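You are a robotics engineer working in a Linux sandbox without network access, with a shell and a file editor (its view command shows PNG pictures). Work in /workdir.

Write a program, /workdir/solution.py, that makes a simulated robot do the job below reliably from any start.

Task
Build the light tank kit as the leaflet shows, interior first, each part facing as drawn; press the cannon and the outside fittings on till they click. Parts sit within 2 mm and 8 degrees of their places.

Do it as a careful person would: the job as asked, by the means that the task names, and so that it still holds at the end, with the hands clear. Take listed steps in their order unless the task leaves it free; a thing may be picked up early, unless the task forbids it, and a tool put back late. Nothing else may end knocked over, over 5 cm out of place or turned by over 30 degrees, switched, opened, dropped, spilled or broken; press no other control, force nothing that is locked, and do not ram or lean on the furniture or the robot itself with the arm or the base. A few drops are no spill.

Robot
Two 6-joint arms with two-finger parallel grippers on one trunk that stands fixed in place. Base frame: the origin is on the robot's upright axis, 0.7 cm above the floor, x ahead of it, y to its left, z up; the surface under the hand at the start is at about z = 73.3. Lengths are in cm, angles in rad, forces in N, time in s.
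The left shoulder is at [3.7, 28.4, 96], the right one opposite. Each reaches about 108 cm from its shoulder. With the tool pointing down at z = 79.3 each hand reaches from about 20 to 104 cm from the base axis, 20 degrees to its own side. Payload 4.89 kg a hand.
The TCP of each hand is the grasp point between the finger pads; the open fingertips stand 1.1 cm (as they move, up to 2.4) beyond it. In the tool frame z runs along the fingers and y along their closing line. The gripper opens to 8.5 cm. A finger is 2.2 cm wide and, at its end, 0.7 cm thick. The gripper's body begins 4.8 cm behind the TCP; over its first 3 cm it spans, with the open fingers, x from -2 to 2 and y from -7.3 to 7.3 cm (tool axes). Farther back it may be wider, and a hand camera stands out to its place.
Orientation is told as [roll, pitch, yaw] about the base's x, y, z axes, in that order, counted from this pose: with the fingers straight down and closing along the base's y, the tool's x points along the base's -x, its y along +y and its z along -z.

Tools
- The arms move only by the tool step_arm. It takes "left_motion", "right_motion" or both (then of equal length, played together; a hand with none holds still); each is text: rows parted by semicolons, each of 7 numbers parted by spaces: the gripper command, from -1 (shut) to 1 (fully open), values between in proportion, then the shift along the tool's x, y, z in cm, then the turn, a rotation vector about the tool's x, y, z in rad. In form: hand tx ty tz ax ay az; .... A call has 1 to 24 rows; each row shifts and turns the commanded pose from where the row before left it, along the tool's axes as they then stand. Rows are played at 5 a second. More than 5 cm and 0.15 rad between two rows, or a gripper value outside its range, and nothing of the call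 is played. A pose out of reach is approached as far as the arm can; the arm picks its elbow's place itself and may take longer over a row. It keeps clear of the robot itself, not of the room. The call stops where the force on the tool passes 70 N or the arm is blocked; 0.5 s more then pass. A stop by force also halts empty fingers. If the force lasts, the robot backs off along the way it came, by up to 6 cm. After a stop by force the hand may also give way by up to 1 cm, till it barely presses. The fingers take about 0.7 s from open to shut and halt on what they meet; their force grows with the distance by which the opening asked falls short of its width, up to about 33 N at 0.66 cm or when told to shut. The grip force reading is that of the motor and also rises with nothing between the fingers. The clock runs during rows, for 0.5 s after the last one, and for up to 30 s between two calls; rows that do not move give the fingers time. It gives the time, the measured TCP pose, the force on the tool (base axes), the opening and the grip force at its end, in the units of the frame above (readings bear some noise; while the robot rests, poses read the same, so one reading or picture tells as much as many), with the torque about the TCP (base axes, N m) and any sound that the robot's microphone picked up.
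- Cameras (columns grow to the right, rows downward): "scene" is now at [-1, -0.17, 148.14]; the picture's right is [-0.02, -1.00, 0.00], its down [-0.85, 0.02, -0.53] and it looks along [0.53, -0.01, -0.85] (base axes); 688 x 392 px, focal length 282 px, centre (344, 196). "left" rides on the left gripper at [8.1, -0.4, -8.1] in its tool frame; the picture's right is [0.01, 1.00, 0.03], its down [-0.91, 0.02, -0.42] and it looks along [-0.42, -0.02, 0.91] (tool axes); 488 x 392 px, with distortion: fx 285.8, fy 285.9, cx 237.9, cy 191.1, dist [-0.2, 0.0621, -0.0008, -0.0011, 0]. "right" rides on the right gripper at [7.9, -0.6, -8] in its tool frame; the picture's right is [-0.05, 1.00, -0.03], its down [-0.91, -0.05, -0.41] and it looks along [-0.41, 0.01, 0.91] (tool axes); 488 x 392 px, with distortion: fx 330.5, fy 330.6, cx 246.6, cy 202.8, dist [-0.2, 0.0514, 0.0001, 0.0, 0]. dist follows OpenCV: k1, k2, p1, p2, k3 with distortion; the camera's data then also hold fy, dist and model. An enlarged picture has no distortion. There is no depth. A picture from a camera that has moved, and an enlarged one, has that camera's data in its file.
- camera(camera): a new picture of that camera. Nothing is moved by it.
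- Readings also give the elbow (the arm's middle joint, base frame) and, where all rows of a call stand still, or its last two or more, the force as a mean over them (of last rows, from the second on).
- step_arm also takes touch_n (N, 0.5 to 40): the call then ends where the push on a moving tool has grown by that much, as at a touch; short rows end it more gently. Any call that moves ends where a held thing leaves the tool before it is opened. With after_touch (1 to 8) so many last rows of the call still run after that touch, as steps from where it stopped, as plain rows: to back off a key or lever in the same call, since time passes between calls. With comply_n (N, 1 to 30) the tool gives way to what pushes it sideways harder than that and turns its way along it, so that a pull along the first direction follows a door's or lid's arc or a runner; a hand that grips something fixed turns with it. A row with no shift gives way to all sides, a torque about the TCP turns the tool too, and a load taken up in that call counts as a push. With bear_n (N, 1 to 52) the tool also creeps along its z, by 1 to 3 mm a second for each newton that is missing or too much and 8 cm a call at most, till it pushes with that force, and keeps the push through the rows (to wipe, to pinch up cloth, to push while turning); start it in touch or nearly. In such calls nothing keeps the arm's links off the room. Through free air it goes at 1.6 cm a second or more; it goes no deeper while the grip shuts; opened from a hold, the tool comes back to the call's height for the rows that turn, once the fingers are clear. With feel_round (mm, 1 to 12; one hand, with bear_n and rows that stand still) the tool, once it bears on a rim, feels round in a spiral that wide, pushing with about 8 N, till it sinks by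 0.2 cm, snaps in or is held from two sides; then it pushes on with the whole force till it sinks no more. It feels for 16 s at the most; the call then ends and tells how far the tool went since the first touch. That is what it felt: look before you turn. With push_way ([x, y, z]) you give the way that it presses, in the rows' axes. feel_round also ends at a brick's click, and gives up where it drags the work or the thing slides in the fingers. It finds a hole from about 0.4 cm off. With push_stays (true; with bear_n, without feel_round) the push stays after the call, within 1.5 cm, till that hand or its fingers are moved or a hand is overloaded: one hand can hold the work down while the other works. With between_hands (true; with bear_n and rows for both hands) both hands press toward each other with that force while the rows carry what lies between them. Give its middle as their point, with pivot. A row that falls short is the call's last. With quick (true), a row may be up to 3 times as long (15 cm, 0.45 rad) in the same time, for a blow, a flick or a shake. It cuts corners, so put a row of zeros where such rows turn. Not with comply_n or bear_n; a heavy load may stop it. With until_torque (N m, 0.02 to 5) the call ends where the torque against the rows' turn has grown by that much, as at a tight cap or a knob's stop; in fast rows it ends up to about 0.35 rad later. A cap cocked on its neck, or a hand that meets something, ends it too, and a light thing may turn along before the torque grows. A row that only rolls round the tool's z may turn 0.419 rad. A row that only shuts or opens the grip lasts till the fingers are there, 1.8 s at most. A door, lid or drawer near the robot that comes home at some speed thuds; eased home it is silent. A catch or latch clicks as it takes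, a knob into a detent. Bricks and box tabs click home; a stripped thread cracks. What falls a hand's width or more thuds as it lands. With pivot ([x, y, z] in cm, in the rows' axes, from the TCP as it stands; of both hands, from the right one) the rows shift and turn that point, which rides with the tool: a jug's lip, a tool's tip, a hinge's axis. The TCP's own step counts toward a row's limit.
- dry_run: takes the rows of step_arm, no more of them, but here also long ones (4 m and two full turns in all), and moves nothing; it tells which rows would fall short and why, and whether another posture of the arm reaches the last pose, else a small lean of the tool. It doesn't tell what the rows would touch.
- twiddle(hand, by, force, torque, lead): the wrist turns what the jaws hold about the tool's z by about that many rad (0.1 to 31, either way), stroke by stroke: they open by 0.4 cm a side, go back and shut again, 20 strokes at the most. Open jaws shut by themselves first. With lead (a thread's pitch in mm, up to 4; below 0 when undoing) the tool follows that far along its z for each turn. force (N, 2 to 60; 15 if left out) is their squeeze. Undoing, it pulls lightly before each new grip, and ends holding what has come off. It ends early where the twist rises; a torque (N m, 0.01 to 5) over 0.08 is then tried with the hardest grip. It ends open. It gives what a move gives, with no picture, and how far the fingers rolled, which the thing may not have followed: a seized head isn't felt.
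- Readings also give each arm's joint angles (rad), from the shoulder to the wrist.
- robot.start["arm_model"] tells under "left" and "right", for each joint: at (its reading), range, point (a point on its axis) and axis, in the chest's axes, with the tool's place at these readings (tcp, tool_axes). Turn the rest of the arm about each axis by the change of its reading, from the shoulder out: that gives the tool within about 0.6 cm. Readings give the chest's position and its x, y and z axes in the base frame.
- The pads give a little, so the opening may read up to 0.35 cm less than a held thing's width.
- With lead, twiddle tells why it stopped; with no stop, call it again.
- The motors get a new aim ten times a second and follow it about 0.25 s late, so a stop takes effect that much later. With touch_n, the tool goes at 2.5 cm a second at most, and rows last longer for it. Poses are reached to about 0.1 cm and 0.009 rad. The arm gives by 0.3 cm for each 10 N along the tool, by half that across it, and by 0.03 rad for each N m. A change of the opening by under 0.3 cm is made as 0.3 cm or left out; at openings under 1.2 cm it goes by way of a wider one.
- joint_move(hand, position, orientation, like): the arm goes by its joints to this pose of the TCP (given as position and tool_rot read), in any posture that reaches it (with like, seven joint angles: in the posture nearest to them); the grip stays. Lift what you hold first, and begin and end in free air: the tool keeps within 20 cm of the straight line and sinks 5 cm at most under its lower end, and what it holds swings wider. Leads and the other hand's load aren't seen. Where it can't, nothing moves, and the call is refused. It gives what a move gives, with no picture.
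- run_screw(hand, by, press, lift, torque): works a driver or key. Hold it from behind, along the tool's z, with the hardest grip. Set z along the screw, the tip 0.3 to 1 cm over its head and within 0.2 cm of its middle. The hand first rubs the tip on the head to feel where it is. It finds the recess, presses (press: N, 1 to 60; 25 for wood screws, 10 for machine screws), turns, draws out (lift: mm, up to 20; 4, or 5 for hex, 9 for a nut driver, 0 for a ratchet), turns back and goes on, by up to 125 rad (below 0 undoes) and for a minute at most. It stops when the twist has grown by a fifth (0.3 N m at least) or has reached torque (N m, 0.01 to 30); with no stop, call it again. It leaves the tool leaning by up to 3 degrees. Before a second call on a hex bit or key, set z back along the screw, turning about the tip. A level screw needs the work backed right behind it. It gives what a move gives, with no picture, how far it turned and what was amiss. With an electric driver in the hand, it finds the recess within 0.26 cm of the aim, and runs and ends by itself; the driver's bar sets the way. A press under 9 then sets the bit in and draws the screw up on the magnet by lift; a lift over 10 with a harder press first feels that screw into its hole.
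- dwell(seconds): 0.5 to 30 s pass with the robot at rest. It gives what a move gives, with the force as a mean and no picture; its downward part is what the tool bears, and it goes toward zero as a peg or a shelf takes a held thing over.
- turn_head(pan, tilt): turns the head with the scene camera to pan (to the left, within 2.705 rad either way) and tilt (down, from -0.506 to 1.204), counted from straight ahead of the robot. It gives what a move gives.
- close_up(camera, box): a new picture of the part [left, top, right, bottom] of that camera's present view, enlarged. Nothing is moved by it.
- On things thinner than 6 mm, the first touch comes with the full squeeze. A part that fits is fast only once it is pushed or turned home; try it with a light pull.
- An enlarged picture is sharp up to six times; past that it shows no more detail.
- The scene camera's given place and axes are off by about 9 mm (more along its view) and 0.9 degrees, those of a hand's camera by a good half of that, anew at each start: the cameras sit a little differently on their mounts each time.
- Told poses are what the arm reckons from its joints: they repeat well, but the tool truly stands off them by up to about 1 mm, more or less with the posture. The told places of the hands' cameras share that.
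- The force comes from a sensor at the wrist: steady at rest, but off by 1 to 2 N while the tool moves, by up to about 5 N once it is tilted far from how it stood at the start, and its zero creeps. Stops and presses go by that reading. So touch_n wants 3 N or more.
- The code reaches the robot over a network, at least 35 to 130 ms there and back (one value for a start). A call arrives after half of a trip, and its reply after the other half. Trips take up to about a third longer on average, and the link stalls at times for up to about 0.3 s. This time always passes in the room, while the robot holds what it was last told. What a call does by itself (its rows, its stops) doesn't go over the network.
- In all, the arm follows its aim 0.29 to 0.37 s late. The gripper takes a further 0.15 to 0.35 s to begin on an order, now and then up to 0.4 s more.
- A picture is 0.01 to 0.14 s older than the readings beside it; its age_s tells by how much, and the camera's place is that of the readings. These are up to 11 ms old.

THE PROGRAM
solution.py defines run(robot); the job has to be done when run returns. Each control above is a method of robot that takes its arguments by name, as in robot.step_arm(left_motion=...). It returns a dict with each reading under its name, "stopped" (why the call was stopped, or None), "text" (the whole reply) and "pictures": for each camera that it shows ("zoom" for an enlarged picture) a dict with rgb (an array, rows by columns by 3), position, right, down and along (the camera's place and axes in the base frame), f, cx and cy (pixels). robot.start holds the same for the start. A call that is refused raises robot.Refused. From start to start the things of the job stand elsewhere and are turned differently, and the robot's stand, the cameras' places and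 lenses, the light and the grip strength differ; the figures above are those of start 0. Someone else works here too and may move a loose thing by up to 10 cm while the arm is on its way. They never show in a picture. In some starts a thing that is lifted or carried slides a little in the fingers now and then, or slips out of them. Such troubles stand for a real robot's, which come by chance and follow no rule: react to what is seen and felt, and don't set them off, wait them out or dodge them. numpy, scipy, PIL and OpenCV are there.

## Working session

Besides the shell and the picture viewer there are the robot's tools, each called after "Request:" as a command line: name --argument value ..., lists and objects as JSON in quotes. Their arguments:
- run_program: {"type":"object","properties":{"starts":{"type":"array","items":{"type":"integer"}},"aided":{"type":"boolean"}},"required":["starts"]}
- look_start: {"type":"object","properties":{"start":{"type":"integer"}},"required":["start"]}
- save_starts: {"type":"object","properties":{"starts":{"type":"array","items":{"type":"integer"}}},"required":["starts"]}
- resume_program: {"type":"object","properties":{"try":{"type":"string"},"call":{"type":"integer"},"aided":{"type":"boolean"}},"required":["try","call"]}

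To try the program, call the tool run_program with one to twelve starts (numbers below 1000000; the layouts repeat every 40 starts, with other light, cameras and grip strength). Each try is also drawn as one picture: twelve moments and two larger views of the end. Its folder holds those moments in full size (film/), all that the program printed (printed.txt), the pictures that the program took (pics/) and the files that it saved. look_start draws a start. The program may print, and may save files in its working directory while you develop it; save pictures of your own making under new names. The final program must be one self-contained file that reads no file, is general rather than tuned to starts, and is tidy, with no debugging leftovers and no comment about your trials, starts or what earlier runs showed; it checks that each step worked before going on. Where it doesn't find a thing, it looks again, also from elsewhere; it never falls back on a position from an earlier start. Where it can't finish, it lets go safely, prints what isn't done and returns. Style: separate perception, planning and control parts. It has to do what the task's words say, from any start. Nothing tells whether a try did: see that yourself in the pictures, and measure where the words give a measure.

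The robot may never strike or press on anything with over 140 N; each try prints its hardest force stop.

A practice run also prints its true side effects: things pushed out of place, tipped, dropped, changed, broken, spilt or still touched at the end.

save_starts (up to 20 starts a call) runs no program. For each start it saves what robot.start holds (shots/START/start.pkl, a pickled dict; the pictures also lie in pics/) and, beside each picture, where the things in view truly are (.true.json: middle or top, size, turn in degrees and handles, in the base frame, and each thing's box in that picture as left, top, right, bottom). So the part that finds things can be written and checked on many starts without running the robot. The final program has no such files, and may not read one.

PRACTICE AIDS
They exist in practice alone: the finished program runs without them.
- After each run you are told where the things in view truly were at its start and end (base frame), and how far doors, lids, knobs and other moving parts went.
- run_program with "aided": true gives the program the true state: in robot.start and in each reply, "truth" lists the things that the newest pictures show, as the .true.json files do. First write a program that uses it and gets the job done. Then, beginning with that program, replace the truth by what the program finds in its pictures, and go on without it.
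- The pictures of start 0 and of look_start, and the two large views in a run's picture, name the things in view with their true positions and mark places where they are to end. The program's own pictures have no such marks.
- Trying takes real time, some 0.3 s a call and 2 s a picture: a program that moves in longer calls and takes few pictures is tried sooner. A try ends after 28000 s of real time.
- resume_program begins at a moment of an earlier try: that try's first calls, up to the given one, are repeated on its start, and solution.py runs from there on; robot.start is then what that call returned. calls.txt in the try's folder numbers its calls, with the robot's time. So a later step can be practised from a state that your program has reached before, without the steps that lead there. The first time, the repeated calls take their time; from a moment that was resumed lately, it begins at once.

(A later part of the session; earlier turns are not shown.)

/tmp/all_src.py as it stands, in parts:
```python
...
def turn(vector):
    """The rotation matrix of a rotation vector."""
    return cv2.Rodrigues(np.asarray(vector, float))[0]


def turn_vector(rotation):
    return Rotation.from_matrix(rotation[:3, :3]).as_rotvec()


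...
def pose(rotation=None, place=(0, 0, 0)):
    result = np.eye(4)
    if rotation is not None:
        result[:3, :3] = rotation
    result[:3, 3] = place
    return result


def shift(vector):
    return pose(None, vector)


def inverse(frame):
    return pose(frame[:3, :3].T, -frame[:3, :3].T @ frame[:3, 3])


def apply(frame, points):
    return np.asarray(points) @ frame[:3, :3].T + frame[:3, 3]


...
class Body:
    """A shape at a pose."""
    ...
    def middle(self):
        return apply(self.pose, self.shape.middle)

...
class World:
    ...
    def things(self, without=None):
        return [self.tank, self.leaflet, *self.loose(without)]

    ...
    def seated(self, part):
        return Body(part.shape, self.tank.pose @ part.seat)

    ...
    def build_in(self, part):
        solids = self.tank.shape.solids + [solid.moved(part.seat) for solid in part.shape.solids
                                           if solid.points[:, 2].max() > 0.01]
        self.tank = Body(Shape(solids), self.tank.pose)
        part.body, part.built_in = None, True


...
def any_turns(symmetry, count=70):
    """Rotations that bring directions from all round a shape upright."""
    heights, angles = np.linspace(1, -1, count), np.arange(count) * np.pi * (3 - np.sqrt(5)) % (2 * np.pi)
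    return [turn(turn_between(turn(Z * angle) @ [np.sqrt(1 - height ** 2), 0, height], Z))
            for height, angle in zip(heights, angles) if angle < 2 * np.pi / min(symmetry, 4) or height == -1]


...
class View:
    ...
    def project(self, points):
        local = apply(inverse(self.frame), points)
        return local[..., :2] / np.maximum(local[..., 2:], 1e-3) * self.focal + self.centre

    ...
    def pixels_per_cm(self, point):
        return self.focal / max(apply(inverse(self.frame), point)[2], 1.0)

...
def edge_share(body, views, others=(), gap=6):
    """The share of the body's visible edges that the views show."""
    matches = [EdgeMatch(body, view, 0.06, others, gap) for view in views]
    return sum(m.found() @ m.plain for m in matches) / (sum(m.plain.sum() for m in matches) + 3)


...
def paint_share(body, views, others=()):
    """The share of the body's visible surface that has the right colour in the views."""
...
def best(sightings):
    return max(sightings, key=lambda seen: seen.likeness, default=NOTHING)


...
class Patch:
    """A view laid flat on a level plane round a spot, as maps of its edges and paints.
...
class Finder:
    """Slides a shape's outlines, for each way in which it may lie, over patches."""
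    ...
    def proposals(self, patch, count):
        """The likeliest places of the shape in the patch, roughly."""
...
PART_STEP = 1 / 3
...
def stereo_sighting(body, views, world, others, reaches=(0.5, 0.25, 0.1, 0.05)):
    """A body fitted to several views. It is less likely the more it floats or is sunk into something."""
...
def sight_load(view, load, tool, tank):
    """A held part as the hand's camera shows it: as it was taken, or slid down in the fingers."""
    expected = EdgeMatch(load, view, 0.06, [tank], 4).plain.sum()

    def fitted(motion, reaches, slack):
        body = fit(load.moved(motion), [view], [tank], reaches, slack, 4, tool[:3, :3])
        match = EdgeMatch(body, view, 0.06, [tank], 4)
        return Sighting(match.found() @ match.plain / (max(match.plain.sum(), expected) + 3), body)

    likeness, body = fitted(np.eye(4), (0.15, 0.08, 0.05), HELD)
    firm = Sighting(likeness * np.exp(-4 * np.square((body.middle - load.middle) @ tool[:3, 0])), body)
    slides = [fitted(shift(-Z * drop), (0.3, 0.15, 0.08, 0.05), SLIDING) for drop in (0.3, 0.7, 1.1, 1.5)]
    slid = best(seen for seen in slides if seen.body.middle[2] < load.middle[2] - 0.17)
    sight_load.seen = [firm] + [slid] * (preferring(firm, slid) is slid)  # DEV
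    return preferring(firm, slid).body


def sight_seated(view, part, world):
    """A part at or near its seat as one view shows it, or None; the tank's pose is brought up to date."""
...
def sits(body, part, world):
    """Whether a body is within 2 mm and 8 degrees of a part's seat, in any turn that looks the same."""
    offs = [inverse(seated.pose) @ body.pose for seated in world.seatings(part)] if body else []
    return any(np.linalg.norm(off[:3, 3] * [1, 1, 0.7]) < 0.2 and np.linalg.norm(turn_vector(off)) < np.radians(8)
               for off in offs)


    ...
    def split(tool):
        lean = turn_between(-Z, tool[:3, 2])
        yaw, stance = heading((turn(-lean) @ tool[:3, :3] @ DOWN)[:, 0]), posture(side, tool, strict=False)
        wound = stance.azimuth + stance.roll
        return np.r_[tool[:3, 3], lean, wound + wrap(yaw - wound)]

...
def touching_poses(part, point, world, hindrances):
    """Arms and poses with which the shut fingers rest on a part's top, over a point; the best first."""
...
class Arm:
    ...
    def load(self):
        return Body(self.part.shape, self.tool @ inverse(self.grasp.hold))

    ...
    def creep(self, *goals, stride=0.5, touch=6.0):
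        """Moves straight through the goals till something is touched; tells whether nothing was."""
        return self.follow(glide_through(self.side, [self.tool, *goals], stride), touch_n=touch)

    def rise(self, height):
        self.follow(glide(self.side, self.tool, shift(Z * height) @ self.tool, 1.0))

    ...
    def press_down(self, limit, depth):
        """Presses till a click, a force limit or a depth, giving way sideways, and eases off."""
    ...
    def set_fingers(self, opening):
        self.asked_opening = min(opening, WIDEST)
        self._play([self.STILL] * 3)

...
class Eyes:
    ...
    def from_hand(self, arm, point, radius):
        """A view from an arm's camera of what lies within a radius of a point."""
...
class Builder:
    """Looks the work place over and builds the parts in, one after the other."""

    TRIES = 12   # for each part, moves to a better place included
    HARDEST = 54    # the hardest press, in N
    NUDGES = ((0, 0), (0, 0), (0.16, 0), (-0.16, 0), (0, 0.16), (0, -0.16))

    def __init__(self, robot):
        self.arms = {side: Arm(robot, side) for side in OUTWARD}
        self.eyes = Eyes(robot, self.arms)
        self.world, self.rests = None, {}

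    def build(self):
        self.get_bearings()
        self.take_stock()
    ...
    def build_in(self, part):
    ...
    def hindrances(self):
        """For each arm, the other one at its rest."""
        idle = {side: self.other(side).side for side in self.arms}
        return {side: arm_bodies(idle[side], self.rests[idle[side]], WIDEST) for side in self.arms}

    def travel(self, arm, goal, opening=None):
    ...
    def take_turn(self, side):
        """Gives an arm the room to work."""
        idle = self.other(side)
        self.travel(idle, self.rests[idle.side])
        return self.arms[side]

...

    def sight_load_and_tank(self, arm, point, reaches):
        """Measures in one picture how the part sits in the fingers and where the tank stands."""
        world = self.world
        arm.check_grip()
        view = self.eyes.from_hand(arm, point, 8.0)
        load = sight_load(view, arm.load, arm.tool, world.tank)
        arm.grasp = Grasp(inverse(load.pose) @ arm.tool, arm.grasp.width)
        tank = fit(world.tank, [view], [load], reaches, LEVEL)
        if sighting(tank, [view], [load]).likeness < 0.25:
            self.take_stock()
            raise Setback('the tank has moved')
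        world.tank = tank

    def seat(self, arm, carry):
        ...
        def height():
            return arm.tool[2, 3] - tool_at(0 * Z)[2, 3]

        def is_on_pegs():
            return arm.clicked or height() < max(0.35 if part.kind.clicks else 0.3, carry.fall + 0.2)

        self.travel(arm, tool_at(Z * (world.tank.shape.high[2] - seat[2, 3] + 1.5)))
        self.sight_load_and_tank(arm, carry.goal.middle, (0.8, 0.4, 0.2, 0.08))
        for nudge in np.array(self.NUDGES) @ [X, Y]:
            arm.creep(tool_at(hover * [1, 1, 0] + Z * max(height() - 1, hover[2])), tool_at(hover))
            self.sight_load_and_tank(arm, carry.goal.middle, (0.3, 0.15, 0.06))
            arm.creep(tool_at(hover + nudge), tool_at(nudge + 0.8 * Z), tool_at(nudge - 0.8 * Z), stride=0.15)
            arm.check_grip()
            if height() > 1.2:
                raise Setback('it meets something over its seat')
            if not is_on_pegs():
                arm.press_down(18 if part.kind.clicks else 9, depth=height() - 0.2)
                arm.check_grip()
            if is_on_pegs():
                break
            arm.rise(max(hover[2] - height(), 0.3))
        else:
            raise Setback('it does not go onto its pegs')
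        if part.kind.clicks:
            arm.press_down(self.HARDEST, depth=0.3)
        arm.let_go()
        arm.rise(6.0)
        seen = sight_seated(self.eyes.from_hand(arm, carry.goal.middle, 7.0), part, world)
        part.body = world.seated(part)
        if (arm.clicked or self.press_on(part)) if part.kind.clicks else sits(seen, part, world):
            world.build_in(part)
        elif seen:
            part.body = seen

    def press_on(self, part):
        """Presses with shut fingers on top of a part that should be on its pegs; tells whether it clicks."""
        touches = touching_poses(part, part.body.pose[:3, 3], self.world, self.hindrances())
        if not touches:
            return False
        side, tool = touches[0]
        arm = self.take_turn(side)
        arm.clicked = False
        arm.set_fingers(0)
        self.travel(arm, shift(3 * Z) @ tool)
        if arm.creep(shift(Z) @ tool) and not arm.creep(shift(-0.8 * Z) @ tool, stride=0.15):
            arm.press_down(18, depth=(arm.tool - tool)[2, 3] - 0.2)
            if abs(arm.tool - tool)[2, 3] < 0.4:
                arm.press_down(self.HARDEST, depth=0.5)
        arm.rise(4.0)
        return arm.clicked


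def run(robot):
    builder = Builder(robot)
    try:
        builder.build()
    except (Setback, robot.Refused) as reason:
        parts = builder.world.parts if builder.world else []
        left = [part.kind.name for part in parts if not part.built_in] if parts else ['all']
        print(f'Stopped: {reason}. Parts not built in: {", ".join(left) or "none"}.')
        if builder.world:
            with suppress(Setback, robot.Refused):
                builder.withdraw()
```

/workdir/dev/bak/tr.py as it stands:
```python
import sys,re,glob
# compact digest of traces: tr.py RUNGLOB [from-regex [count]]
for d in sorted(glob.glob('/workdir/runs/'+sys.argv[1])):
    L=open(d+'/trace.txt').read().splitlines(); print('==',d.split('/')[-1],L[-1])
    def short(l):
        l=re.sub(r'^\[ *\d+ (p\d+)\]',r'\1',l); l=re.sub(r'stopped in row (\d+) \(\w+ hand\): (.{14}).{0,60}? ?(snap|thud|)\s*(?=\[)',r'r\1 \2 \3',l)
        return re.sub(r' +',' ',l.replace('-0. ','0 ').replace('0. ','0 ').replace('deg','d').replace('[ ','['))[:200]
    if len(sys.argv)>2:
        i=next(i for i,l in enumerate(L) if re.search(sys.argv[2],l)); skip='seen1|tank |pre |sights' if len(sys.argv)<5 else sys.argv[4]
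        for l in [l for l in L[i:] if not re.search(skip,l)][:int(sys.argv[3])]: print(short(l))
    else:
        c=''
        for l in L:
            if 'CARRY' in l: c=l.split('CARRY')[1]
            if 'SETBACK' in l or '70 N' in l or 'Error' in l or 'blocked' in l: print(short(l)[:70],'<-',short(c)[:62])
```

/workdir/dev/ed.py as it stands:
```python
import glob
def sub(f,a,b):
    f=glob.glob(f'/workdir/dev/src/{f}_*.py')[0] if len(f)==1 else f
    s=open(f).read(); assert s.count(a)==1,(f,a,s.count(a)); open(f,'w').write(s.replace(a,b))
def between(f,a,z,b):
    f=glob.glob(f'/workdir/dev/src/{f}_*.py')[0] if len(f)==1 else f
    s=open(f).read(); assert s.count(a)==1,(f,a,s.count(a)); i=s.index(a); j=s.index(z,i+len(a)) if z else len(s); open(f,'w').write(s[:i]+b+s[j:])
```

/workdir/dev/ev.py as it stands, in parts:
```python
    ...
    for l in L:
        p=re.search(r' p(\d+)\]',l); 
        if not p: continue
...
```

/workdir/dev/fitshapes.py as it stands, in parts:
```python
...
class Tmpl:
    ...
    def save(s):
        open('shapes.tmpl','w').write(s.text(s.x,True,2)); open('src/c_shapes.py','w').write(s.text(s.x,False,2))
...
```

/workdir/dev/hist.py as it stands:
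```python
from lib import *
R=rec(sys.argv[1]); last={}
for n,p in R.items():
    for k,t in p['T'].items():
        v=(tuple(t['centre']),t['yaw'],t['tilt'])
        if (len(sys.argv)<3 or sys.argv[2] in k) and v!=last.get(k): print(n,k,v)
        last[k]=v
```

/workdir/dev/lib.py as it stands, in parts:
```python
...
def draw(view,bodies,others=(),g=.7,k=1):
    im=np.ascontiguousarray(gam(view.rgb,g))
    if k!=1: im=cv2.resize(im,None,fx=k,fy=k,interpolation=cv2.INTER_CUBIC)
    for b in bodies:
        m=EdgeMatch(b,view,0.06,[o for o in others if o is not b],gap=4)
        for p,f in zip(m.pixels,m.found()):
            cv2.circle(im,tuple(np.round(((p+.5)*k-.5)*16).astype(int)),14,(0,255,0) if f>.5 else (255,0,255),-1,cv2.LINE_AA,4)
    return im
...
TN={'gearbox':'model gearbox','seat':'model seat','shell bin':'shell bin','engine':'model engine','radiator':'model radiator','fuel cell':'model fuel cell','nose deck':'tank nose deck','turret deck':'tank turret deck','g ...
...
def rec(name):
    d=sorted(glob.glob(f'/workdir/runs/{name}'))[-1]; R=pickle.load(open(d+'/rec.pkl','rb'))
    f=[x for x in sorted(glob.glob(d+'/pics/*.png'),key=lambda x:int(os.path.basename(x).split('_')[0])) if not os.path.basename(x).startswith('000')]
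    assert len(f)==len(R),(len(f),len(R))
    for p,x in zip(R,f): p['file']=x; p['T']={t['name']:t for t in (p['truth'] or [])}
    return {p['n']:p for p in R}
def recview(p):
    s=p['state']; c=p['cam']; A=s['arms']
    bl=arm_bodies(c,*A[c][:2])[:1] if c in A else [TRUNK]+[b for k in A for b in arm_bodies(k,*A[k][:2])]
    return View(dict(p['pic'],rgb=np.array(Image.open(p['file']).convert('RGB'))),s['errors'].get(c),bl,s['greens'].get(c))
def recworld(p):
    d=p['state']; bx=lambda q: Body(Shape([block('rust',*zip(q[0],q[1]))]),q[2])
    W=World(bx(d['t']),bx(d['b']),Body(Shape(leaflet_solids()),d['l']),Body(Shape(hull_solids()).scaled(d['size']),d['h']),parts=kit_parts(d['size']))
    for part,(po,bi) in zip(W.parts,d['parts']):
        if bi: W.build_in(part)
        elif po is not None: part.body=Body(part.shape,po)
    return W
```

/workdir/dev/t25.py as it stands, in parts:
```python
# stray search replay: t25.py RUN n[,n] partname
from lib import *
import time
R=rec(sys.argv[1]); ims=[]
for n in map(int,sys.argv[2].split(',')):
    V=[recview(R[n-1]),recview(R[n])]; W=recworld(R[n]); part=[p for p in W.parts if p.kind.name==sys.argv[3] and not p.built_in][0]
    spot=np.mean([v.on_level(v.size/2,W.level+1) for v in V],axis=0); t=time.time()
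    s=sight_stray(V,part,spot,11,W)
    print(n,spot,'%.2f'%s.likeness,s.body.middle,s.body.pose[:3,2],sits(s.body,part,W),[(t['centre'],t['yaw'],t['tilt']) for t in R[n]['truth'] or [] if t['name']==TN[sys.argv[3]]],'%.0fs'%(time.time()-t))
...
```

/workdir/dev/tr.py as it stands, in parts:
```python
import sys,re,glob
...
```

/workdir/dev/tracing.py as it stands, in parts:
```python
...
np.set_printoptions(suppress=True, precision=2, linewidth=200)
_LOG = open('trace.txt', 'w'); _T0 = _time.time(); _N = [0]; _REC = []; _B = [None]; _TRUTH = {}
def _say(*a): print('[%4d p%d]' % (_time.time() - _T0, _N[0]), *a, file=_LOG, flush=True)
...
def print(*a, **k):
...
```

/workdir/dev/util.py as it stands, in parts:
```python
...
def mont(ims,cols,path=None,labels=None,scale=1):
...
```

```bash
cd /workdir/dev && cat > e11.py <<'EOF'
from ed import *
sub('g','as it was taken, or slid down in the fingers','as it was taken, or slid in the fingers')
sub('g','for drop in (0.3, 0.7, 1.1, 1.5)]','for drop in (-0.35, 0.3, 0.7, 1.1, 1.5)]')
sub('g','if seen.body.middle[2] < load.middle[2] - 0.17)','if abs(seen.body.middle - load.middle)[2] > 0.17)')
sub('l',"""    NUDGES = ((0, 0), (0, 0), (0.16, 0), (-0.16, 0), (0, 0.16), (0, -0.16))
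""","""    # The tries to get a part onto its pegs: how far aside it is held, and the push in N.
    OFFERS = ((0 * X, 18), (0 * X, HARDEST), (0.16 * X, 18), (-0.16 * X, 18), (0.16 * Y, 18), (-0.16 * Y, 18))
""")
sub('l',"for nudge in np.array(self.NUDGES) @ [X, Y]:","for nudge, push in self.OFFERS:")
sub('l',"arm.press_down(18 if part.kind.clicks else 9, depth=height() - 0.2)","arm.press_down(push if part.kind.clicks else push / 2, depth=height() - 0.2)")
between('l',"        seen = sight_seated(self.eyes.from_hand(arm, carry.goal.middle, 7.0), part, world)","def run(robot):",'''        seen = sight_seated(self.eyes.from_hand(arm, carry.goal.middle, 7.0), part, world)
        part.body = world.seated(part)
        perched = seen and (seen.middle - part.body.middle)[2] > 0.35
        if (arm.clicked or not perched and self.press_on(part)) if part.kind.clicks else sits(seen, part, world):
            world.build_in(part)
        elif seen:
            part.body = seen

    def press_on(self, part):
        """Presses with shut fingers on top of a part that should be on its pegs; tells whether it clicks."""
        touches = touching_poses(part, part.body.pose[:3, 3], self.world, self.hindrances())
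        if not touches:
            return False
        side, tool = touches[0]
        arm = self.take_turn(side)
        arm.clicked = False
        arm.set_fingers(0)
        self.travel(arm, shift(3 * Z) @ tool)
        if arm.creep(shift(Z) @ tool) and not arm.creep(shift(-0.8 * Z) @ tool, stride=0.15):
            if abs(arm.tool - tool)[2, 3] < 0.4:
                arm.press_down(self.HARDEST, depth=0.5)
        arm.rise(4.0)
        return arm.clicked


''')
EOF
python e11.py; cat > t41.py <<'EOF'
# replay sight_load on all first looks of recent runs: report when a slide is chosen or truth says slide
from lib import *
for d in sys.argv[1:]:
    try: R=rec(d)
    except Exception as e: continue
    for n,p in R.items():
        if 'sight_load_and_tank' not in p['where'] or 'sight_load_and_tank' in R[n-1]['where']: continue
        s=p['state']; tool,op,i,g=s['arms'][p['cam']]; W=recworld(p); q=W.parts[i]; b=Body(q.shape,tool@inverse(g[0]))
        T=[t for t in p['truth'] or [] if t['name']==TN[q.kind.name] and np.linalg.norm(t['centre']-b.middle)<3]
        r=sight_load(recview(p),b,tool,W.tank); e=(T[0]['centre']-b.middle) if T else np.zeros(3)
        if abs(e[2])>.22 or len(sight_load.seen)>1: print(d.replace('_start','/'),n,q.kind.name,'true',e.round(2) if T else None,'seen',(r.middle-b.middle).round(2),['%.2f'%x.likeness for x in sight_load.seen],flush=True)
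EOF
cat par.sh; time ./par.sh t41.py $(cd ../runs; ls -d 018_* 020_* 021_*)
```

```text
#!/bin/bash
# usage: par.sh script args...  (two processes)
export OMP_NUM_THREADS=1 OPENBLAS_NUM_THREADS=1; s=$1; shift; a=(); b=(); i=0
for x in "$@"; do if ((i++%2)); then b+=($x); else a+=($x); fi; done
python $s ${a[@]} > /tmp/o1.txt 2>&1 & python $s ${b[@]} > /tmp/o2.txt 2>&1; wait; cat /tmp/o1.txt /tmp/o2.txt
018/10 127 turret true [ 0.03  0.07 -0.59] seen [-0.04  0.02 -0.72] ['0.25', '0.54']
018/12 44 seat true [-0.04 -0.   -0.29] seen [ 0.07  0.   -0.36] ['0.31', '0.60']
018/25 51 engine true [ 0.07 -0.12 -0.07] seen [0.08 0.01 0.19] ['0.50', '0.76']
021/29 147 searchlight true [0.02 0.04 0.35] seen [0.05 0.01 0.28] ['0.44', '0.55']
018/2 70 engine true [-0.02  0.27 -0.24] seen [ 0.09 -0.   -0.  ] ['0.63']
018/2 76 radiator true [ 0.16  0.21 -0.15] seen [-0.    0.    0.19] ['0.59', '0.77']
018/2 92 fuel cell true [ 0.15  0.17 -0.17] seen [ 0.02 -0.01  0.18] ['0.61', '0.75']
018/2 176 crate true None seen [-0.01 -0.01  0.19] ['0.49', '0.71']
020/14 43 shell bin true [-0.09  0.11 -0.52] seen [ 0.05  0.04 -0.41] ['0.30', '0.63']
021/15 235 drum true None seen [ 0.03  0.04 -0.64] ['0.19', '0.67']
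021/21 59 radiator true [-0.02  0.02 -0.37] seen [ 0.05  0.01 -0.3 ] ['0.43', '0.62']
real	2m27.413s
user	4m33.130s
sys	0m2.431s
```

```bash
cd /workdir/dev && grep -n "0.17" src/g_finding.py; python - <<'EOF'
from ed import *
sub('g','if abs(seen.body.middle - load.middle)[2] > 0.17)','if not -0.17 < (seen.body.middle - load.middle)[2] < 0.25)')
EOF
python tr.py '021_start28' 'slipped' 14 'push|bear' | cut -c1-200; python t25.py 021_start28 116,118 'exhaust deck'
```

```text
318:    slid = best(seen for seen in slides if abs(seen.body.middle - load.middle)[2] > 0.17)
== 021_start28 [2591 p421] END
p85 SETBACK it has slipped from the fingers
p93 seen1 turret 0.81; grille deck 0.79; cannon 0.77; crate 0.73; crate 0.70; hatch 0.78; drum 0.67; cupola 0.65; exhaust deck 0.52; drum 0.56; searchlight 0.58 | unseen []
p95 seen2 cannon 0.70 [47.3 26.3 75.6] t0; exhaust deck 0.67 [47. 20.7 76. ] t178; drum 0.69 [48.4 12. 75.6] t86 | unseen []
p97 seen4 cannon 0.74 [47.4 26.3 75.6] t0; exhaust deck 0.66 [47.1 20.7 76. ] t179; drum 0.71 [48.5 12. 75.6] t86 | unseen []
p97 CARRY exhaust deck left c4.7 t30/60 X z1.40 w5.20 f0.00 o1.1 MOVE [64.99 -16.73 79.33]
p98 pre 0.67 [0 -0.03 0 ] [0.1 -0.1 0 ]d
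p98 held 5.20 [-0.07 0 0.11] [0 0 0.]d
p98 left r18 changed by as [63.9 -17.87 79.84] [-2.4, 2.7, 1.3] 5.2
p98 let go at [31.17 1.52 0.31] [ 37.5 -104.1 -104.7]d 5.2
p100 seen2 exhaust deck 0.57 [65. -16.7 79.3] t90 | unseen []
p102 seen4 exhaust deck 0.55 [65. -16.7 79.3] t89 | unseen []
p102 CARRY exhaust deck right c4.2 t44/45 X z1.04 w5.20 f0.00 o1.1 MOVE [64.99 -16.73 75.97]
p103 pre 0.64 [-0.01 0 -0.03] [-0.1 0.3 0 ]d
p103 held 5.20 [0.01 0 0.01] [0 0 0.]d
116 [64.627 -0.671 75.719] 0.09 [57.992 -9.404 82.279] [-0.036 -0.523 -0.852] False [([65.6, -8.5, 79.1], 153.0, 49)] 27s
118 [65.258 -6.432 75.719] 0.30 [59.686 -2.847 82.123] [ 0.08   0.013 -0.997] False [([65.6, -8.5, 79.1], 153.0, 49)] 18s
```

View /workdir/dev/v/a.png

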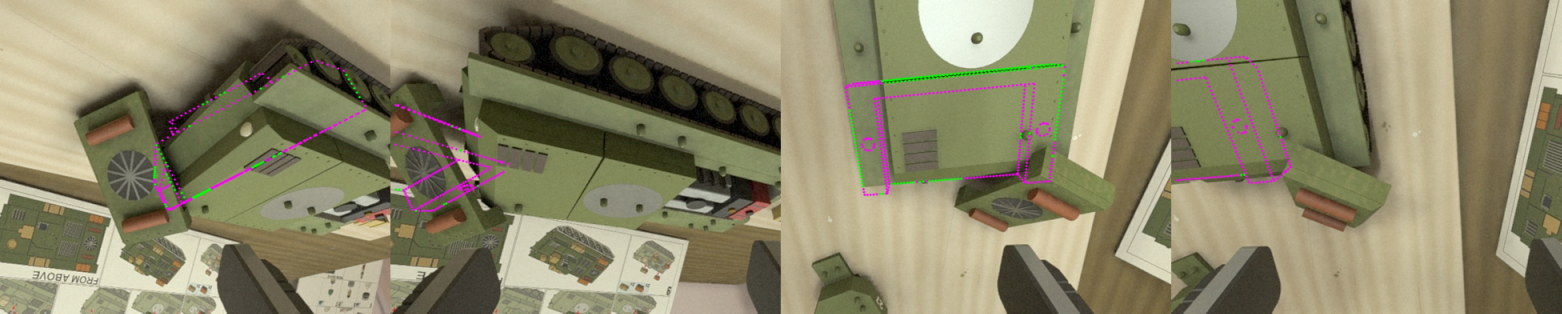

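```bash
cd /workdir/dev && python tr.py '021_start28' 'p103' 24 'push|bear' | cut -c1-200; python hist.py 021_start28 'tank exhaust deck' | head -20 | cut -c1-200
```

```text
== 021_start28 [2591 p421] END
p103 pre 0.64 [-0.01 0 -0.03] [-0.1 0.3 0 ]d
p103 held 5.20 [0.01 0 0.01] [0 0 0.]d
p103 right r18 changed by as [65.01 -17.61 77.27] [1.5, 0.5, 0.0] 5.2
p103 let go at [30.33 2.48 -4.33] [0 0 -95.4]d 5.2
p105 seen2 exhaust deck 0.71 [65. -16.6 76. ] t0 | unseen []
p105 CARRY exhaust deck left c2.3 t0/0 X z0.85 w5.20 f0.00 o1.1 SEAT
p106 pre 0.55 [0.02 0.09 0 ] [0.1 0 0 ]d
p106 held 5.20 [-0.04 0 -0.01] [0 0 0.]d
p106 let go at [18.02 1.51 3.83] [-0.2 -0.4 -56.7]d 0.0
p106 SETBACK it has slipped from the fingers
p114 seen1 turret 0.82; grille deck 0.78; cannon 0.77; crate 0.72; crate 0.70; hatch 0.79; drum 0.68; cupola 0.65; drum 0.56; searchlight 0.58 | unseen ['exhaust deck']
p116 seen2 | unseen ['exhaust deck']
p118 seen4 | unseen ['exhaust deck']
p118 STRAY exhaust deck 0.18 (array([61.2, -2.9, 81.4]), array([-0.02, -0.1 , -0.99]))
p126 seen1 turret 0.81; grille deck 0.78; cannon 0.77; crate 0.73; crate 0.70; drum 0.68; hatch 0.75; cupola 0.66; drum 0.57; searchlight 0.58 | unseen ['exhaust deck']
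p134 seen1 turret 0.81; grille deck 0.79; cannon 0.77; crate 0.73; crate 0.70; drum 0.68; hatch 0.75; cupola 0.66; drum 0.56; searchlight 0.58 | unseen ['exhaust deck']
p136 seen2 | unseen ['exhaust deck']
p136 STRAY exhaust deck 0.13 (array([65.6, -5.4, 82.5]), array([0.31, -0.07, -0.95]))
p138 seen2 | unseen ['exhaust deck']
p138 STRAY exhaust deck 0.18 (array([66.2, 14.1, 81.8]), array([0.95, 0.1 , -0.29]))
p140 seen2 | unseen ['exhaust deck']
p142 seen2 | unseen ['exhaust deck']
p144 seen2 drum 0.66 [48.5 12. 75.6] t86 | unseen ['exhaust deck']
p146 seen2 | unseen ['exhaust deck']
1 tank exhaust deck ((56.2, 33.9, 76.0), 96.0, 0)
86 tank exhaust deck ((47.1, 20.7, 76.0), -125.0, 180)
99 tank exhaust deck ((65.0, -16.7, 79.4), 135.0, 90)
104 tank exhaust deck ((65.0, -16.7, 76.0), -180.0, 0)
107 tank exhaust deck ((65.6, -8.5, 79.1), 153.0, 49)
```

```bash
cd /workdir/dev && cat src/f_fitting.py
```

```text
# ======================================================================================
# Perception: fitting shapes to the edges in pictures
# ======================================================================================

def camera_frame(picture):
    """The camera pose that a picture's data tell."""
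    u, _, vt = np.linalg.svd(np.column_stack([picture['right'], picture['down'], picture['along']]))
    return pose(u @ vt, picture['position'])


class View:
    """A picture without distortion and the pose of its camera.

    Blockers are bodies of the robot that may stand in the picture; green is the tint that the
    kit's green has for this camera, if known.
    """

    def __init__(self, picture, mount_error=None, blockers=(), green=None):
        self.told = camera_frame(picture)
        self.frame = self.told if mount_error is None else self.told @ mount_error
        self.focal = picture['f']
        self.centre = np.array([picture['cx'], picture['cy']]) - 0.5
        self.rgb = np.asarray(picture['rgb'], np.float32)
        self.size = np.array(self.rgb.shape[1::-1])
        self.tones = cv2.GaussianBlur(self.rgb, (0, 0), 0.9)
        self.grain = max(np.median(np.linalg.norm(np.diff(self.tones[::4], axis=1), axis=2)), 0.5)
        self.blockers, self.green = list(blockers), green

    @property
    def eye(self):
        return self.frame[:3, 3]

    def project(self, points):
        local = apply(inverse(self.frame), points)
        return local[..., :2] / np.maximum(local[..., 2:], 1e-3) * self.focal + self.centre

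    def rays(self, pixels):
        flat = (np.asarray(pixels, float) - self.centre) / self.focal
        return unit(np.concatenate([flat, np.ones_like(flat[..., :1])], -1)) @ self.frame[:3, :3].T

    def on_level(self, pixels, level):
        """Where the pixels' rays meet a level plane."""
        rays = self.rays(pixels)
        return self.eye + rays * (level - self.eye[2]) / np.minimum(rays[..., 2:], -1e-3)

    def shows(self, pixels, margin=2):
        return ((pixels >= margin) & (pixels <= self.size - 1 - margin)).all(-1)

    def pixels_per_cm(self, point):
        return self.focal / max(apply(inverse(self.frame), point)[2], 1.0)

    def hidden(self, points, others):
        result = np.zeros(len(points), bool)
        for other in (*others, *self.blockers):
            result |= other.hides(self.eye, points)
        return result


def sample(image, pixels):
    """The image's values at a (rows, columns, 2) array of places."""
    return cv2.remap(image, pixels.astype(np.float32), None, cv2.INTER_LINEAR,
                     borderMode=cv2.BORDER_REPLICATE)


class EdgeMatch:
    """The picture's edges that run beside a body's edges, within some reach (cm).

    For each of the body's edge points it holds a few offsets (pixels) with their strengths,
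    and the gradient of the offset by the point's place.
    """

    CHOICES = 5

    def __init__(self, body, view, reach, others=(), gap=6):
        self.scale = view.pixels_per_cm(body.middle)
        eye = apply(inverse(body.pose), view.eye)
        points, tangents, plain = body.shape.outline(
            eye, gap / self.scale, 1.5 / self.scale, lambda p: view.shows(view.project(apply(body.pose, p)), 4))
        points, tangents = apply(body.pose, points), tangents @ body.pose[:3, :3].T
        keep = ~view.hidden(points, others)
        self.points, self.plain = points[keep], plain[keep]
        self.pixels = view.project(self.points)
        along = unit(view.project(self.points + 0.01 * tangents[keep]) - self.pixels)
        self.normals = along[:, ::-1] * [1, -1]
        local = apply(inverse(view.frame), self.points)
        depthwise = -(self.normals * local[:, :2]).sum(1) / local[:, 2]
        self.gradients = (np.column_stack([self.normals, depthwise]) * view.focal
                          / local[:, 2:]) @ view.frame[:3, :3].T
        self.reach = max(reach * self.scale, 3.0)
        self.offsets = self.strengths = np.zeros((0, self.CHOICES))
        if len(self.points):
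            self._scan(view, along)

    def _scan(self, view, along):
        steps = np.arange(-np.ceil(self.reach) - 2, np.ceil(self.reach) + 3)
        line = self.pixels[:, None] + steps[:, None] * self.normals[:, None]
        before, middle, after = (sample(view.tones, line + k * along[:, None]) for k in (-2, 0, 2))
        mean = (before + middle + after) / 3
        rise = np.linalg.norm(mean[:, 2:] - mean[:, :-2], axis=2) / 2
        drift = np.linalg.norm(after - before, axis=2)[:, 2:-2] / 4
        left, peak, right = rise[:, :-2], rise[:, 1:-1], rise[:, 2:]
        clear = np.maximum(peak - 1.5 * drift - view.grain, 0)
        strength = clear / (clear + 2 * view.grain) * ((peak > left) & (peak >= right))
        offset = steps[2:-2] + 0.5 * (right - left) / np.maximum(2 * peak - left - right, 1e-6)
        best = np.argsort(-strength * (2 * self.reach - np.abs(steps[2:-2])), axis=1)[:, :self.CHOICES]
        self.strengths = np.take_along_axis(strength, best, 1)
        self.offsets = np.take_along_axis(np.where(strength > 0, offset, 0), best, 1)

    def motion_slopes(self, pivot):
        """How the edge points move across their edges as the body turns about a pivot and shifts."""
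        return np.hstack([np.cross(self.points - pivot, self.gradients), self.gradients])

    def found(self, within=0.025):
        """For each edge point, how surely the picture has an edge there (0 to 1)."""
        width = max(within * self.scale, 1.0)
        near = np.exp(-0.5 * (self.offsets / width) ** 2)
        return (np.minimum(self.strengths * 2.5, 1) * near).max(1, initial=0)


def solve_edges(matches, slopes, stiffness, rest):
    """The step of the parameters that lays the edges on the picture's.

    Each point is drawn to the nearby edges through a window that narrows; springs of the
    given stiffness draw the step toward rest.
    """
    slopes = np.vstack(slopes)
    offsets = np.vstack([m.offsets for m in matches])
    strengths = np.vstack([m.strengths for m in matches])
    plain = np.concatenate([m.plain for m in matches])
    reach = np.concatenate([np.full(len(m.plain), m.reach) for m in matches])
    step = np.zeros(slopes.shape[1])
    for share in (0.5, 0.5, 0.4, 0.3, 0.25, 0.2, 0.2):
        window = np.maximum(share * reach, 0.9)
        weights = strengths * np.exp(-0.5 * ((offsets - (slopes @ step)[:, None]) / window[:, None]) ** 2)
        total = weights.sum(1) + 1e-9
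        aims = (weights * offsets).sum(1) / total
        weighted = slopes.T * (plain * total / (total + 0.15) / window ** 2)
        step = np.linalg.solve(weighted @ slopes + stiffness, weighted @ aims + stiffness @ rest)
    return step


FREE = np.array([0.2, 0.2, 0.3, 1.0, 1.0, 0.5])
LEVEL = np.array([0.001, 0.001, 0.3, 1.0, 1.0, 0.5])
RESTING = np.array([0.02, 0.02, 0.3, 1.0, 1.0, 0.01])
LEANING = np.array([0.2, 0.2, 0.3, 1.0, 1.0, 0.01])
STANDING = np.array([0.002, 0.002, 0.03, 0.1, 0.1, 0.002])
LOOSE = np.array([0.01, 0.01, 0.3, 5.0, 5.0, 5.0])
HELD = np.array([0.002, 0.002, 0.01, 0.1, 0.1, 0.002])
SLIDING = np.array([0.002, 0.002, 0.01, 0.01, 0.1, 0.5])
TUMBLED = np.array([0.3, 0.3, 0.3, 2.0, 2.0, 2.0])
FLAT = np.array([0.001, 0.001, 0.3, 3.0, 3.0, 0.01])


def fit(body, views, others=(), reaches=(0.5, 0.25, 0.1, 0.05), slack=FREE, gap=6, axes=np.eye(3)):
    """The body moved onto its edges in the views; slack tells how freely it turns and shifts on the axes."""
    axes = np.kron(np.eye(2), axes)
    first, stiffness = body, axes @ np.diag(1 / np.square(slack)) @ axes.T
    for reach in reaches:
        matches = [EdgeMatch(body, view, reach, others, gap) for view in views]
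        pivot = body.middle
        rest = np.r_[turn_vector(first.pose @ inverse(body.pose)), first.middle - pivot]
        step = solve_edges(matches, [m.motion_slopes(pivot) for m in matches], stiffness, rest)
        body = body.moved(shift(step[3:]) @ turned_about(pivot, step[:3]))
    return body


def edge_share(body, views, others=(), gap=6):
    """The share of the body's visible edges that the views show."""
    matches = [EdgeMatch(body, view, 0.06, others, gap) for view in views]
    return sum(m.found() @ m.plain for m in matches) / (sum(m.plain.sum() for m in matches) + 3)


def calibrate(sights):
    """The pose and size of a level body, and each camera's error on its mount.

    Sights are (camera, view, the body as fitted to that view alone), the best first.
    """
    cameras = sorted({camera for camera, _, _ in sights})
    matches = [EdgeMatch(body, view, 0.06) for _, view, body in sights]
    weights = [unit(match.found() * match.plain) / match.scale for match in matches]

    def unpack(values):
        errors = {camera: pose(turn(e[:3]), e[3:]) for camera, e in zip(cameras, values[5:].reshape(-1, 6))}
        return pose(turn(Z * values[3]), values[:3]), values[4], errors

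    def misfit(values):
        frame, size, errors = unpack(values)
        terms = [(values[5:].reshape(-1, 2, 3) / [[1.2], [70]]).ravel()]
        for (camera, view, body), match, weight in zip(sights, matches, weights):
            view.frame = view.told @ errors[camera]
            pixels = view.project(apply(frame, size * apply(inverse(body.pose), match.points)))
            offsets = weight * ((pixels - match.pixels) * match.normals).sum(1)
            terms.append(offsets / (1 + offsets @ offsets / 0.1 ** 2) ** 0.25)
        return np.concatenate(terms)

    first = np.r_[sights[0][2].pose[:3, 3], heading(sights[0][2].pose[:3, 0]), 1, np.zeros(6 * len(cameras))]
    return unpack(least_squares(misfit, first, ftol=1e-4).x)
```

```bash
cd /workdir/dev && cat > t42.py <<'EOF'
from lib import *
R=rec('021_start28'); V=[recview(R[n]) for n in range(115,119)]; W=recworld(R[118]); part=[p for p in W.parts if p.kind.name=='exhaust deck'][0]
known=[W.board,*W.things(without=part)]; c=np.array([65.6,-8.5,79.1]); S=[]
for a in range(0,360,45):
  for yaw in (130,153,175):
    r=turn(turn(Z*np.radians(a))@X*np.radians(49))@turn(Z*np.radians(yaw))
    S.append(stereo_sighting(Body(part.shape,pose(r,c-r@part.shape.middle)),V,W,known,(1.2,0.8, 0.5, 0.25, 0.1, 0.05)))
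s=best(S); print(s.likeness,s.body.middle,s.body.pose[:3,2],[(round(edge_share(s.body,[v],known),2),round(paint_share(s.body,[v],known),2)) for v in V]); np.save('true28.npy',s.body.pose)
step=max(PART_STEP, part.shape.radius / 8); F=Finder(part.shape, any_turns(1), 1, step); print(step,len(F.turns))
for k,v in enumerate(V):
  for h in (1,3.5,6):
    P=Patch(v,np.r_[62,-6,W.level+h],(11,11),step); pr=F.proposals(P,300)
    d=[(np.degrees(np.linalg.norm(turn_vector(inverse(s.body.pose)@b.pose))),np.linalg.norm(v.project(b.middle)-v.project(s.body.middle))/v.pixels_per_cm(c)) for _,b in pr]
    print(k,h,(v.eye-c).round(0),'top %.2f'%pr[0][0],[(i,'%.2f'%pr[i][0],round(a),round(e,1)) for i,(a,e) in enumerate(d) if a<30 and e<2][:3])
mont([draw(v,[s.body],[W.tank]) for v in V],4,'v/a.png',scale=.8)
EOF
time python t42.py
```

```text
0.5697967928421163 [65.594 -8.539 79.021] [-0.344 -0.669  0.659] [(np.float64(0.69), np.float64(0.89)), (np.float64(0.63), np.float64(0.83)), (np.float64(0.66), np.float64(0.75)), (np.float64(0.72), np.float64(0.84))]
0.6798153109179839 1960
0 1 [-14. -10.  10.] top 0.60 [(166, '0.40', 20, np.float64(0.7))]
0 3.5 [-14. -10.  10.] top 0.53 [(117, '0.40', 20, np.float64(0.2)), (218, '0.37', 19, np.float64(0.5))]
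0 6 [-14. -10.  10.] top 0.50 []
1 1 [-21.   3.  10.] top 0.56 []
1 3.5 [-21.   3.  10.] top 0.49 [(288, '0.31', 9, np.float64(1.0))]
1 6 [-21.   3.  10.] top 0.47 []
2 1 [-9.  9. 18.] top 0.58 [(131, '0.37', 24, np.float64(0.1)), (251, '0.32', 9, np.float64(0.1))]
2 3.5 [-9.  9. 18.] top 0.56 [(174, '0.35', 19, np.float64(0.2)), (192, '0.34', 9, np.float64(0.2))]
2 6 [-9.  9. 18.] top 0.57 [(151, '0.34', 9, np.float64(0.5))]
3 1 [ 5.  9. 18.] top 0.64 [(21, '0.50', 25, np.float64(1.1)), (168, '0.36', 10, np.float64(0.4))]
3 3.5 [ 5.  9. 18.] top 0.63 [(23, '0.49', 25, np.float64(1.3)), (43, '0.43', 13, np.float64(0.4)), (140, '0.35', 27, np.float64(1.3))]
3 6 [ 5.  9. 18.] top 0.54 [(47, '0.42', 13, np.float64(1.2)), (96, '0.36', 25, np.float64(1.5)), (150, '0.33', 20, np.float64(0.9))]
real	0m32.168s
user	0m32.256s
sys	0m0.084s
```

View /workdir/dev/v/a.png

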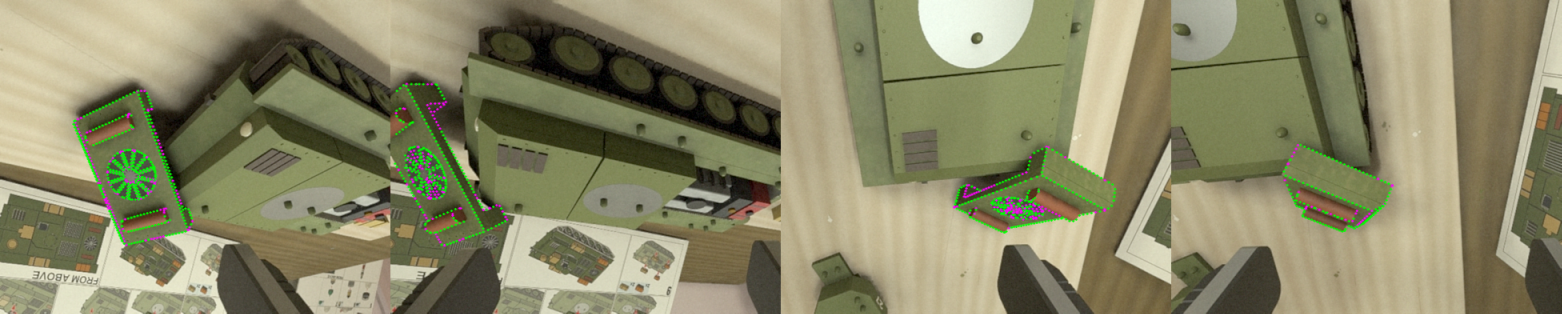

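```bash
cd /workdir/dev; cat > t43.py <<'EOF'
# all slips: where the part ended
from lib import *
for f in sorted(glob.glob('/workdir/runs/0[1-9]*/trace.txt')):
    run=f.split('/')[3]
    if run[:3]<(sys.argv[1] if len(sys.argv)>1 else '014'): continue
    R=None
    for l in open(f):
        m=re.search(r'CARRY (.*?) (left|right) ',l)
        if m: cur=m.group(1); n0=int(re.search(r'p(\d+)\]',l).group(1))
        if 'slipped' in l and 'SETBACK' in l:
            n=int(re.search(r'p(\d+)\]',l).group(1)); R=R or {p['n']:p for p in pickle.load(open(f.replace('trace.txt','rec.pkl'),'rb'))}
            H=R[n]['state']['h']; k=next((k for k in range(n+1,n+30) if k in R and R[k]['cam']!='scene'),n)
            T=[t for t in R[min(k,len(R))]['truth'] or [] if t['name']==TN[cur]]; T0=[t for t in R[n0+1]['truth'] or [] if t['name']==TN[cur]]
            print(run.replace('_start','/'),n,n-n0,cur,[apply(inverse(H),np.array(t['centre'])).round(0).tolist() for t in T0],'->',[(apply(inverse(H),np.array(t['centre'])).round(0).tolist(),t['tilt']) for t in T],k)
EOF
python t43.py; grep -h STRAY ../runs/0{14,16,18,20,21}*/trace.txt | wc -l; grep STRAY ../runs/0{14,16,18,20,21}*/trace.txt | grep -v start28 | cut -c9-150 | head -20
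```

```text
014/1 72 1 turret deck [[-23.0, -2.0, 1.0]] -> [([-7.0, 2.0, 6.0], 5)] 82
014/1 160 1 drum [] -> [] 170
014/39 267 1 crate [] -> [] 278
014/8 89 1 exhaust deck [[-30.0, 5.0, 1.0]] -> [([-20.0, 2.0, 1.0], 0)] 97
016/2 88 1 nose deck [[41.0, -5.0, 1.0]] -> [([21.0, -6.0, 1.0], 175)] 96
016/39 81 1 exhaust deck [[24.0, -5.0, 1.0]] -> [([24.0, -3.0, 1.0], 0)] 92
018/10 78 2 turret deck [[-21.0, -2.0, 1.0]] -> [([-44.0, -6.0, 1.0], 0)] 91
018/10 99 1 exhaust deck [[-29.0, -4.0, 1.0]] -> [([-20.0, -2.0, 1.0], 0)] 112
018/2 103 1 turret deck [[43.0, 14.0, 1.0]] -> [([43.0, 13.0, 1.0], 0)] 111
020/18 173 8 drum [] -> [] 182
020/18 199 6 drum [] -> [] 208
020/18 222 8 drum [] -> [([-7.0, 8.0, 1.0], 133)] 231
020/18 245 6 drum [] -> [] 245
020/20 85 1 grille deck [[-21.0, -0.0, 1.0]] -> [([-19.0, -0.0, 1.0], 0)] 94
020/20 119 1 searchlight [[46.0, 15.0, -0.0]] -> [([25.0, 18.0, 0.0], 99)] 128
020/20 132 1 searchlight [[25.0, 18.0, 0.0]] -> [([19.0, 15.0, 1.0], 86)] 141
020/20 172 1 crate [[2.0, 6.0, 5.0]] -> [([2.0, 6.0, 5.0], 0), ([19.0, -7.0, 1.0], 0)] 181
021/15 79 1 turret deck [[-10.0, -22.0, 1.0]] -> [([-0.0, -2.0, 6.0], 6)] 93
021/15 213 1 drum [] -> [([-8.0, 6.0, 6.0], 0)] 227
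021/21 73 1 nose deck [[33.0, -2.0, 1.0]] -> [([27.0, -1.0, 1.0], 0)] 82
021/21 90 1 turret deck [[35.0, 11.0, 1.0]] -> [([33.0, 11.0, 1.0], 0)] 99
021/28 85 1 exhaust deck [[-29.0, -1.0, 1.0]] -> [([-17.0, -12.0, 1.0], 180)] 94
021/28 106 1 exhaust deck [[22.0, 2.0, 1.0]] -> [([14.0, 4.0, 4.0], 49)] 115
021/29 100 1 cannon [[-25.0, -6.0, 1.0]] -> [([-25.0, -6.0, 1.0], 0)] 112
55
014_start1/trace.txt:[ 730 p85]  STRAY turret deck 0.03 (array([74.2, 26.4, 78.7]), array([0.19, 0.76, 0.62]))
014_start1/trace.txt:[ 778 p89]  STRAY turret deck 0.72 (array([82.1,  3.8, 81.3]), array([0.02, 0.08, 1.  ]))
014_start17/trace.txt:[ 484 p46]  STRAY seat 0.45 (array([ 49.2, -12.6,  78.8]), array([0.37, 0.9 , 0.23]))
014_start2/trace.txt:[ 632 p64]  STRAY fuel cell 0.41 (array([58.1,  1.2, 76.6]), array([0.71, 0.71, 0.01]))
014_start2/trace.txt:[1265 p161]  STRAY cupola 0.34 (array([74.2, -3.4, 85.3]), array([ 0.28, -0.13,  0.95]))
014_start2/trace.txt:[1325 p173]  STRAY cupola 0.16 (array([78.6,  1.3, 81.5]), array([-0.83,  0.26, -0.5 ]))
014_start2/trace.txt:[1370 p184]  STRAY cupola 0.04 (array([77. , -5.5, 80. ]), array([ 0.1 , -0.29,  0.95]))
014_start2/trace.txt:[1419 p195]  STRAY cupola 0.08 (array([78. , -5.4, 81.3]), array([-0.92,  0.29,  0.26]))
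014_start2/trace.txt:[1438 p197]  STRAY cupola 0.21 (array([ 72.2, -12.4,  82.3]), array([-0.58,  0.19, -0.79]))
014_start2/trace.txt:[1460 p199]  STRAY cupola 0.52 (array([74. , -3.3, 85.6]), array([ 0.3 , -0.12,  0.95]))
014_start27/trace.txt:[ 489 p44]  STRAY shell bin 0.33 (array([96.3, -1.4, 77. ]), array([ 0.  , -0.01,  1.  ]))
014_start27/trace.txt:[ 675 p70]  STRAY radiator 0.41 (array([71.3, 24.7, 78.6]), array([-0.01,  0.01,  1.  ]))
014_start39/trace.txt:[1459 p281]  STRAY crate 0.09 (array([63.2, 32.6, 76.7]), array([-0.75, -0.64, -0.17]))
014_start39/trace.txt:[1489 p285]  STRAY crate 0.25 (array([ 74.4, -31.9,  74.6]), array([ 0.39,  0.28, -0.88]))
014_start39/trace.txt:[1531 p299]  STRAY crate 0.11 (array([64.8, 60.8, 75.7]), array([-0.88, -0.46,  0.13]))
014_start39/trace.txt:[1575 p313]  STRAY crate 0.20 (array([82.2, 57.7, 74.8]), array([-0.4 , -0.27, -0.87]))
014_start39/trace.txt:[1591 p315]  STRAY crate 0.49 (array([76.2,  4. , 79.4]), array([-0.67, -0.71, -0.22]))
014_start39/trace.txt:[1617 p319]  STRAY crate 0.68 (array([76.3,  3.9, 79.3]), array([-0.  ,  0.01,  1.  ]))
014_start39/trace.txt:[1685 p333]  STRAY crate 0.65 (array([76.3,  3.9, 79.3]), array([-0.01,  0.  ,  1.  ]))
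014_start39/trace.txt:[1752 p347]  STRAY crate 0.24 (array([75.7,  4.7, 79.8]), array([-0.18,  0.15, -0.97]))
```

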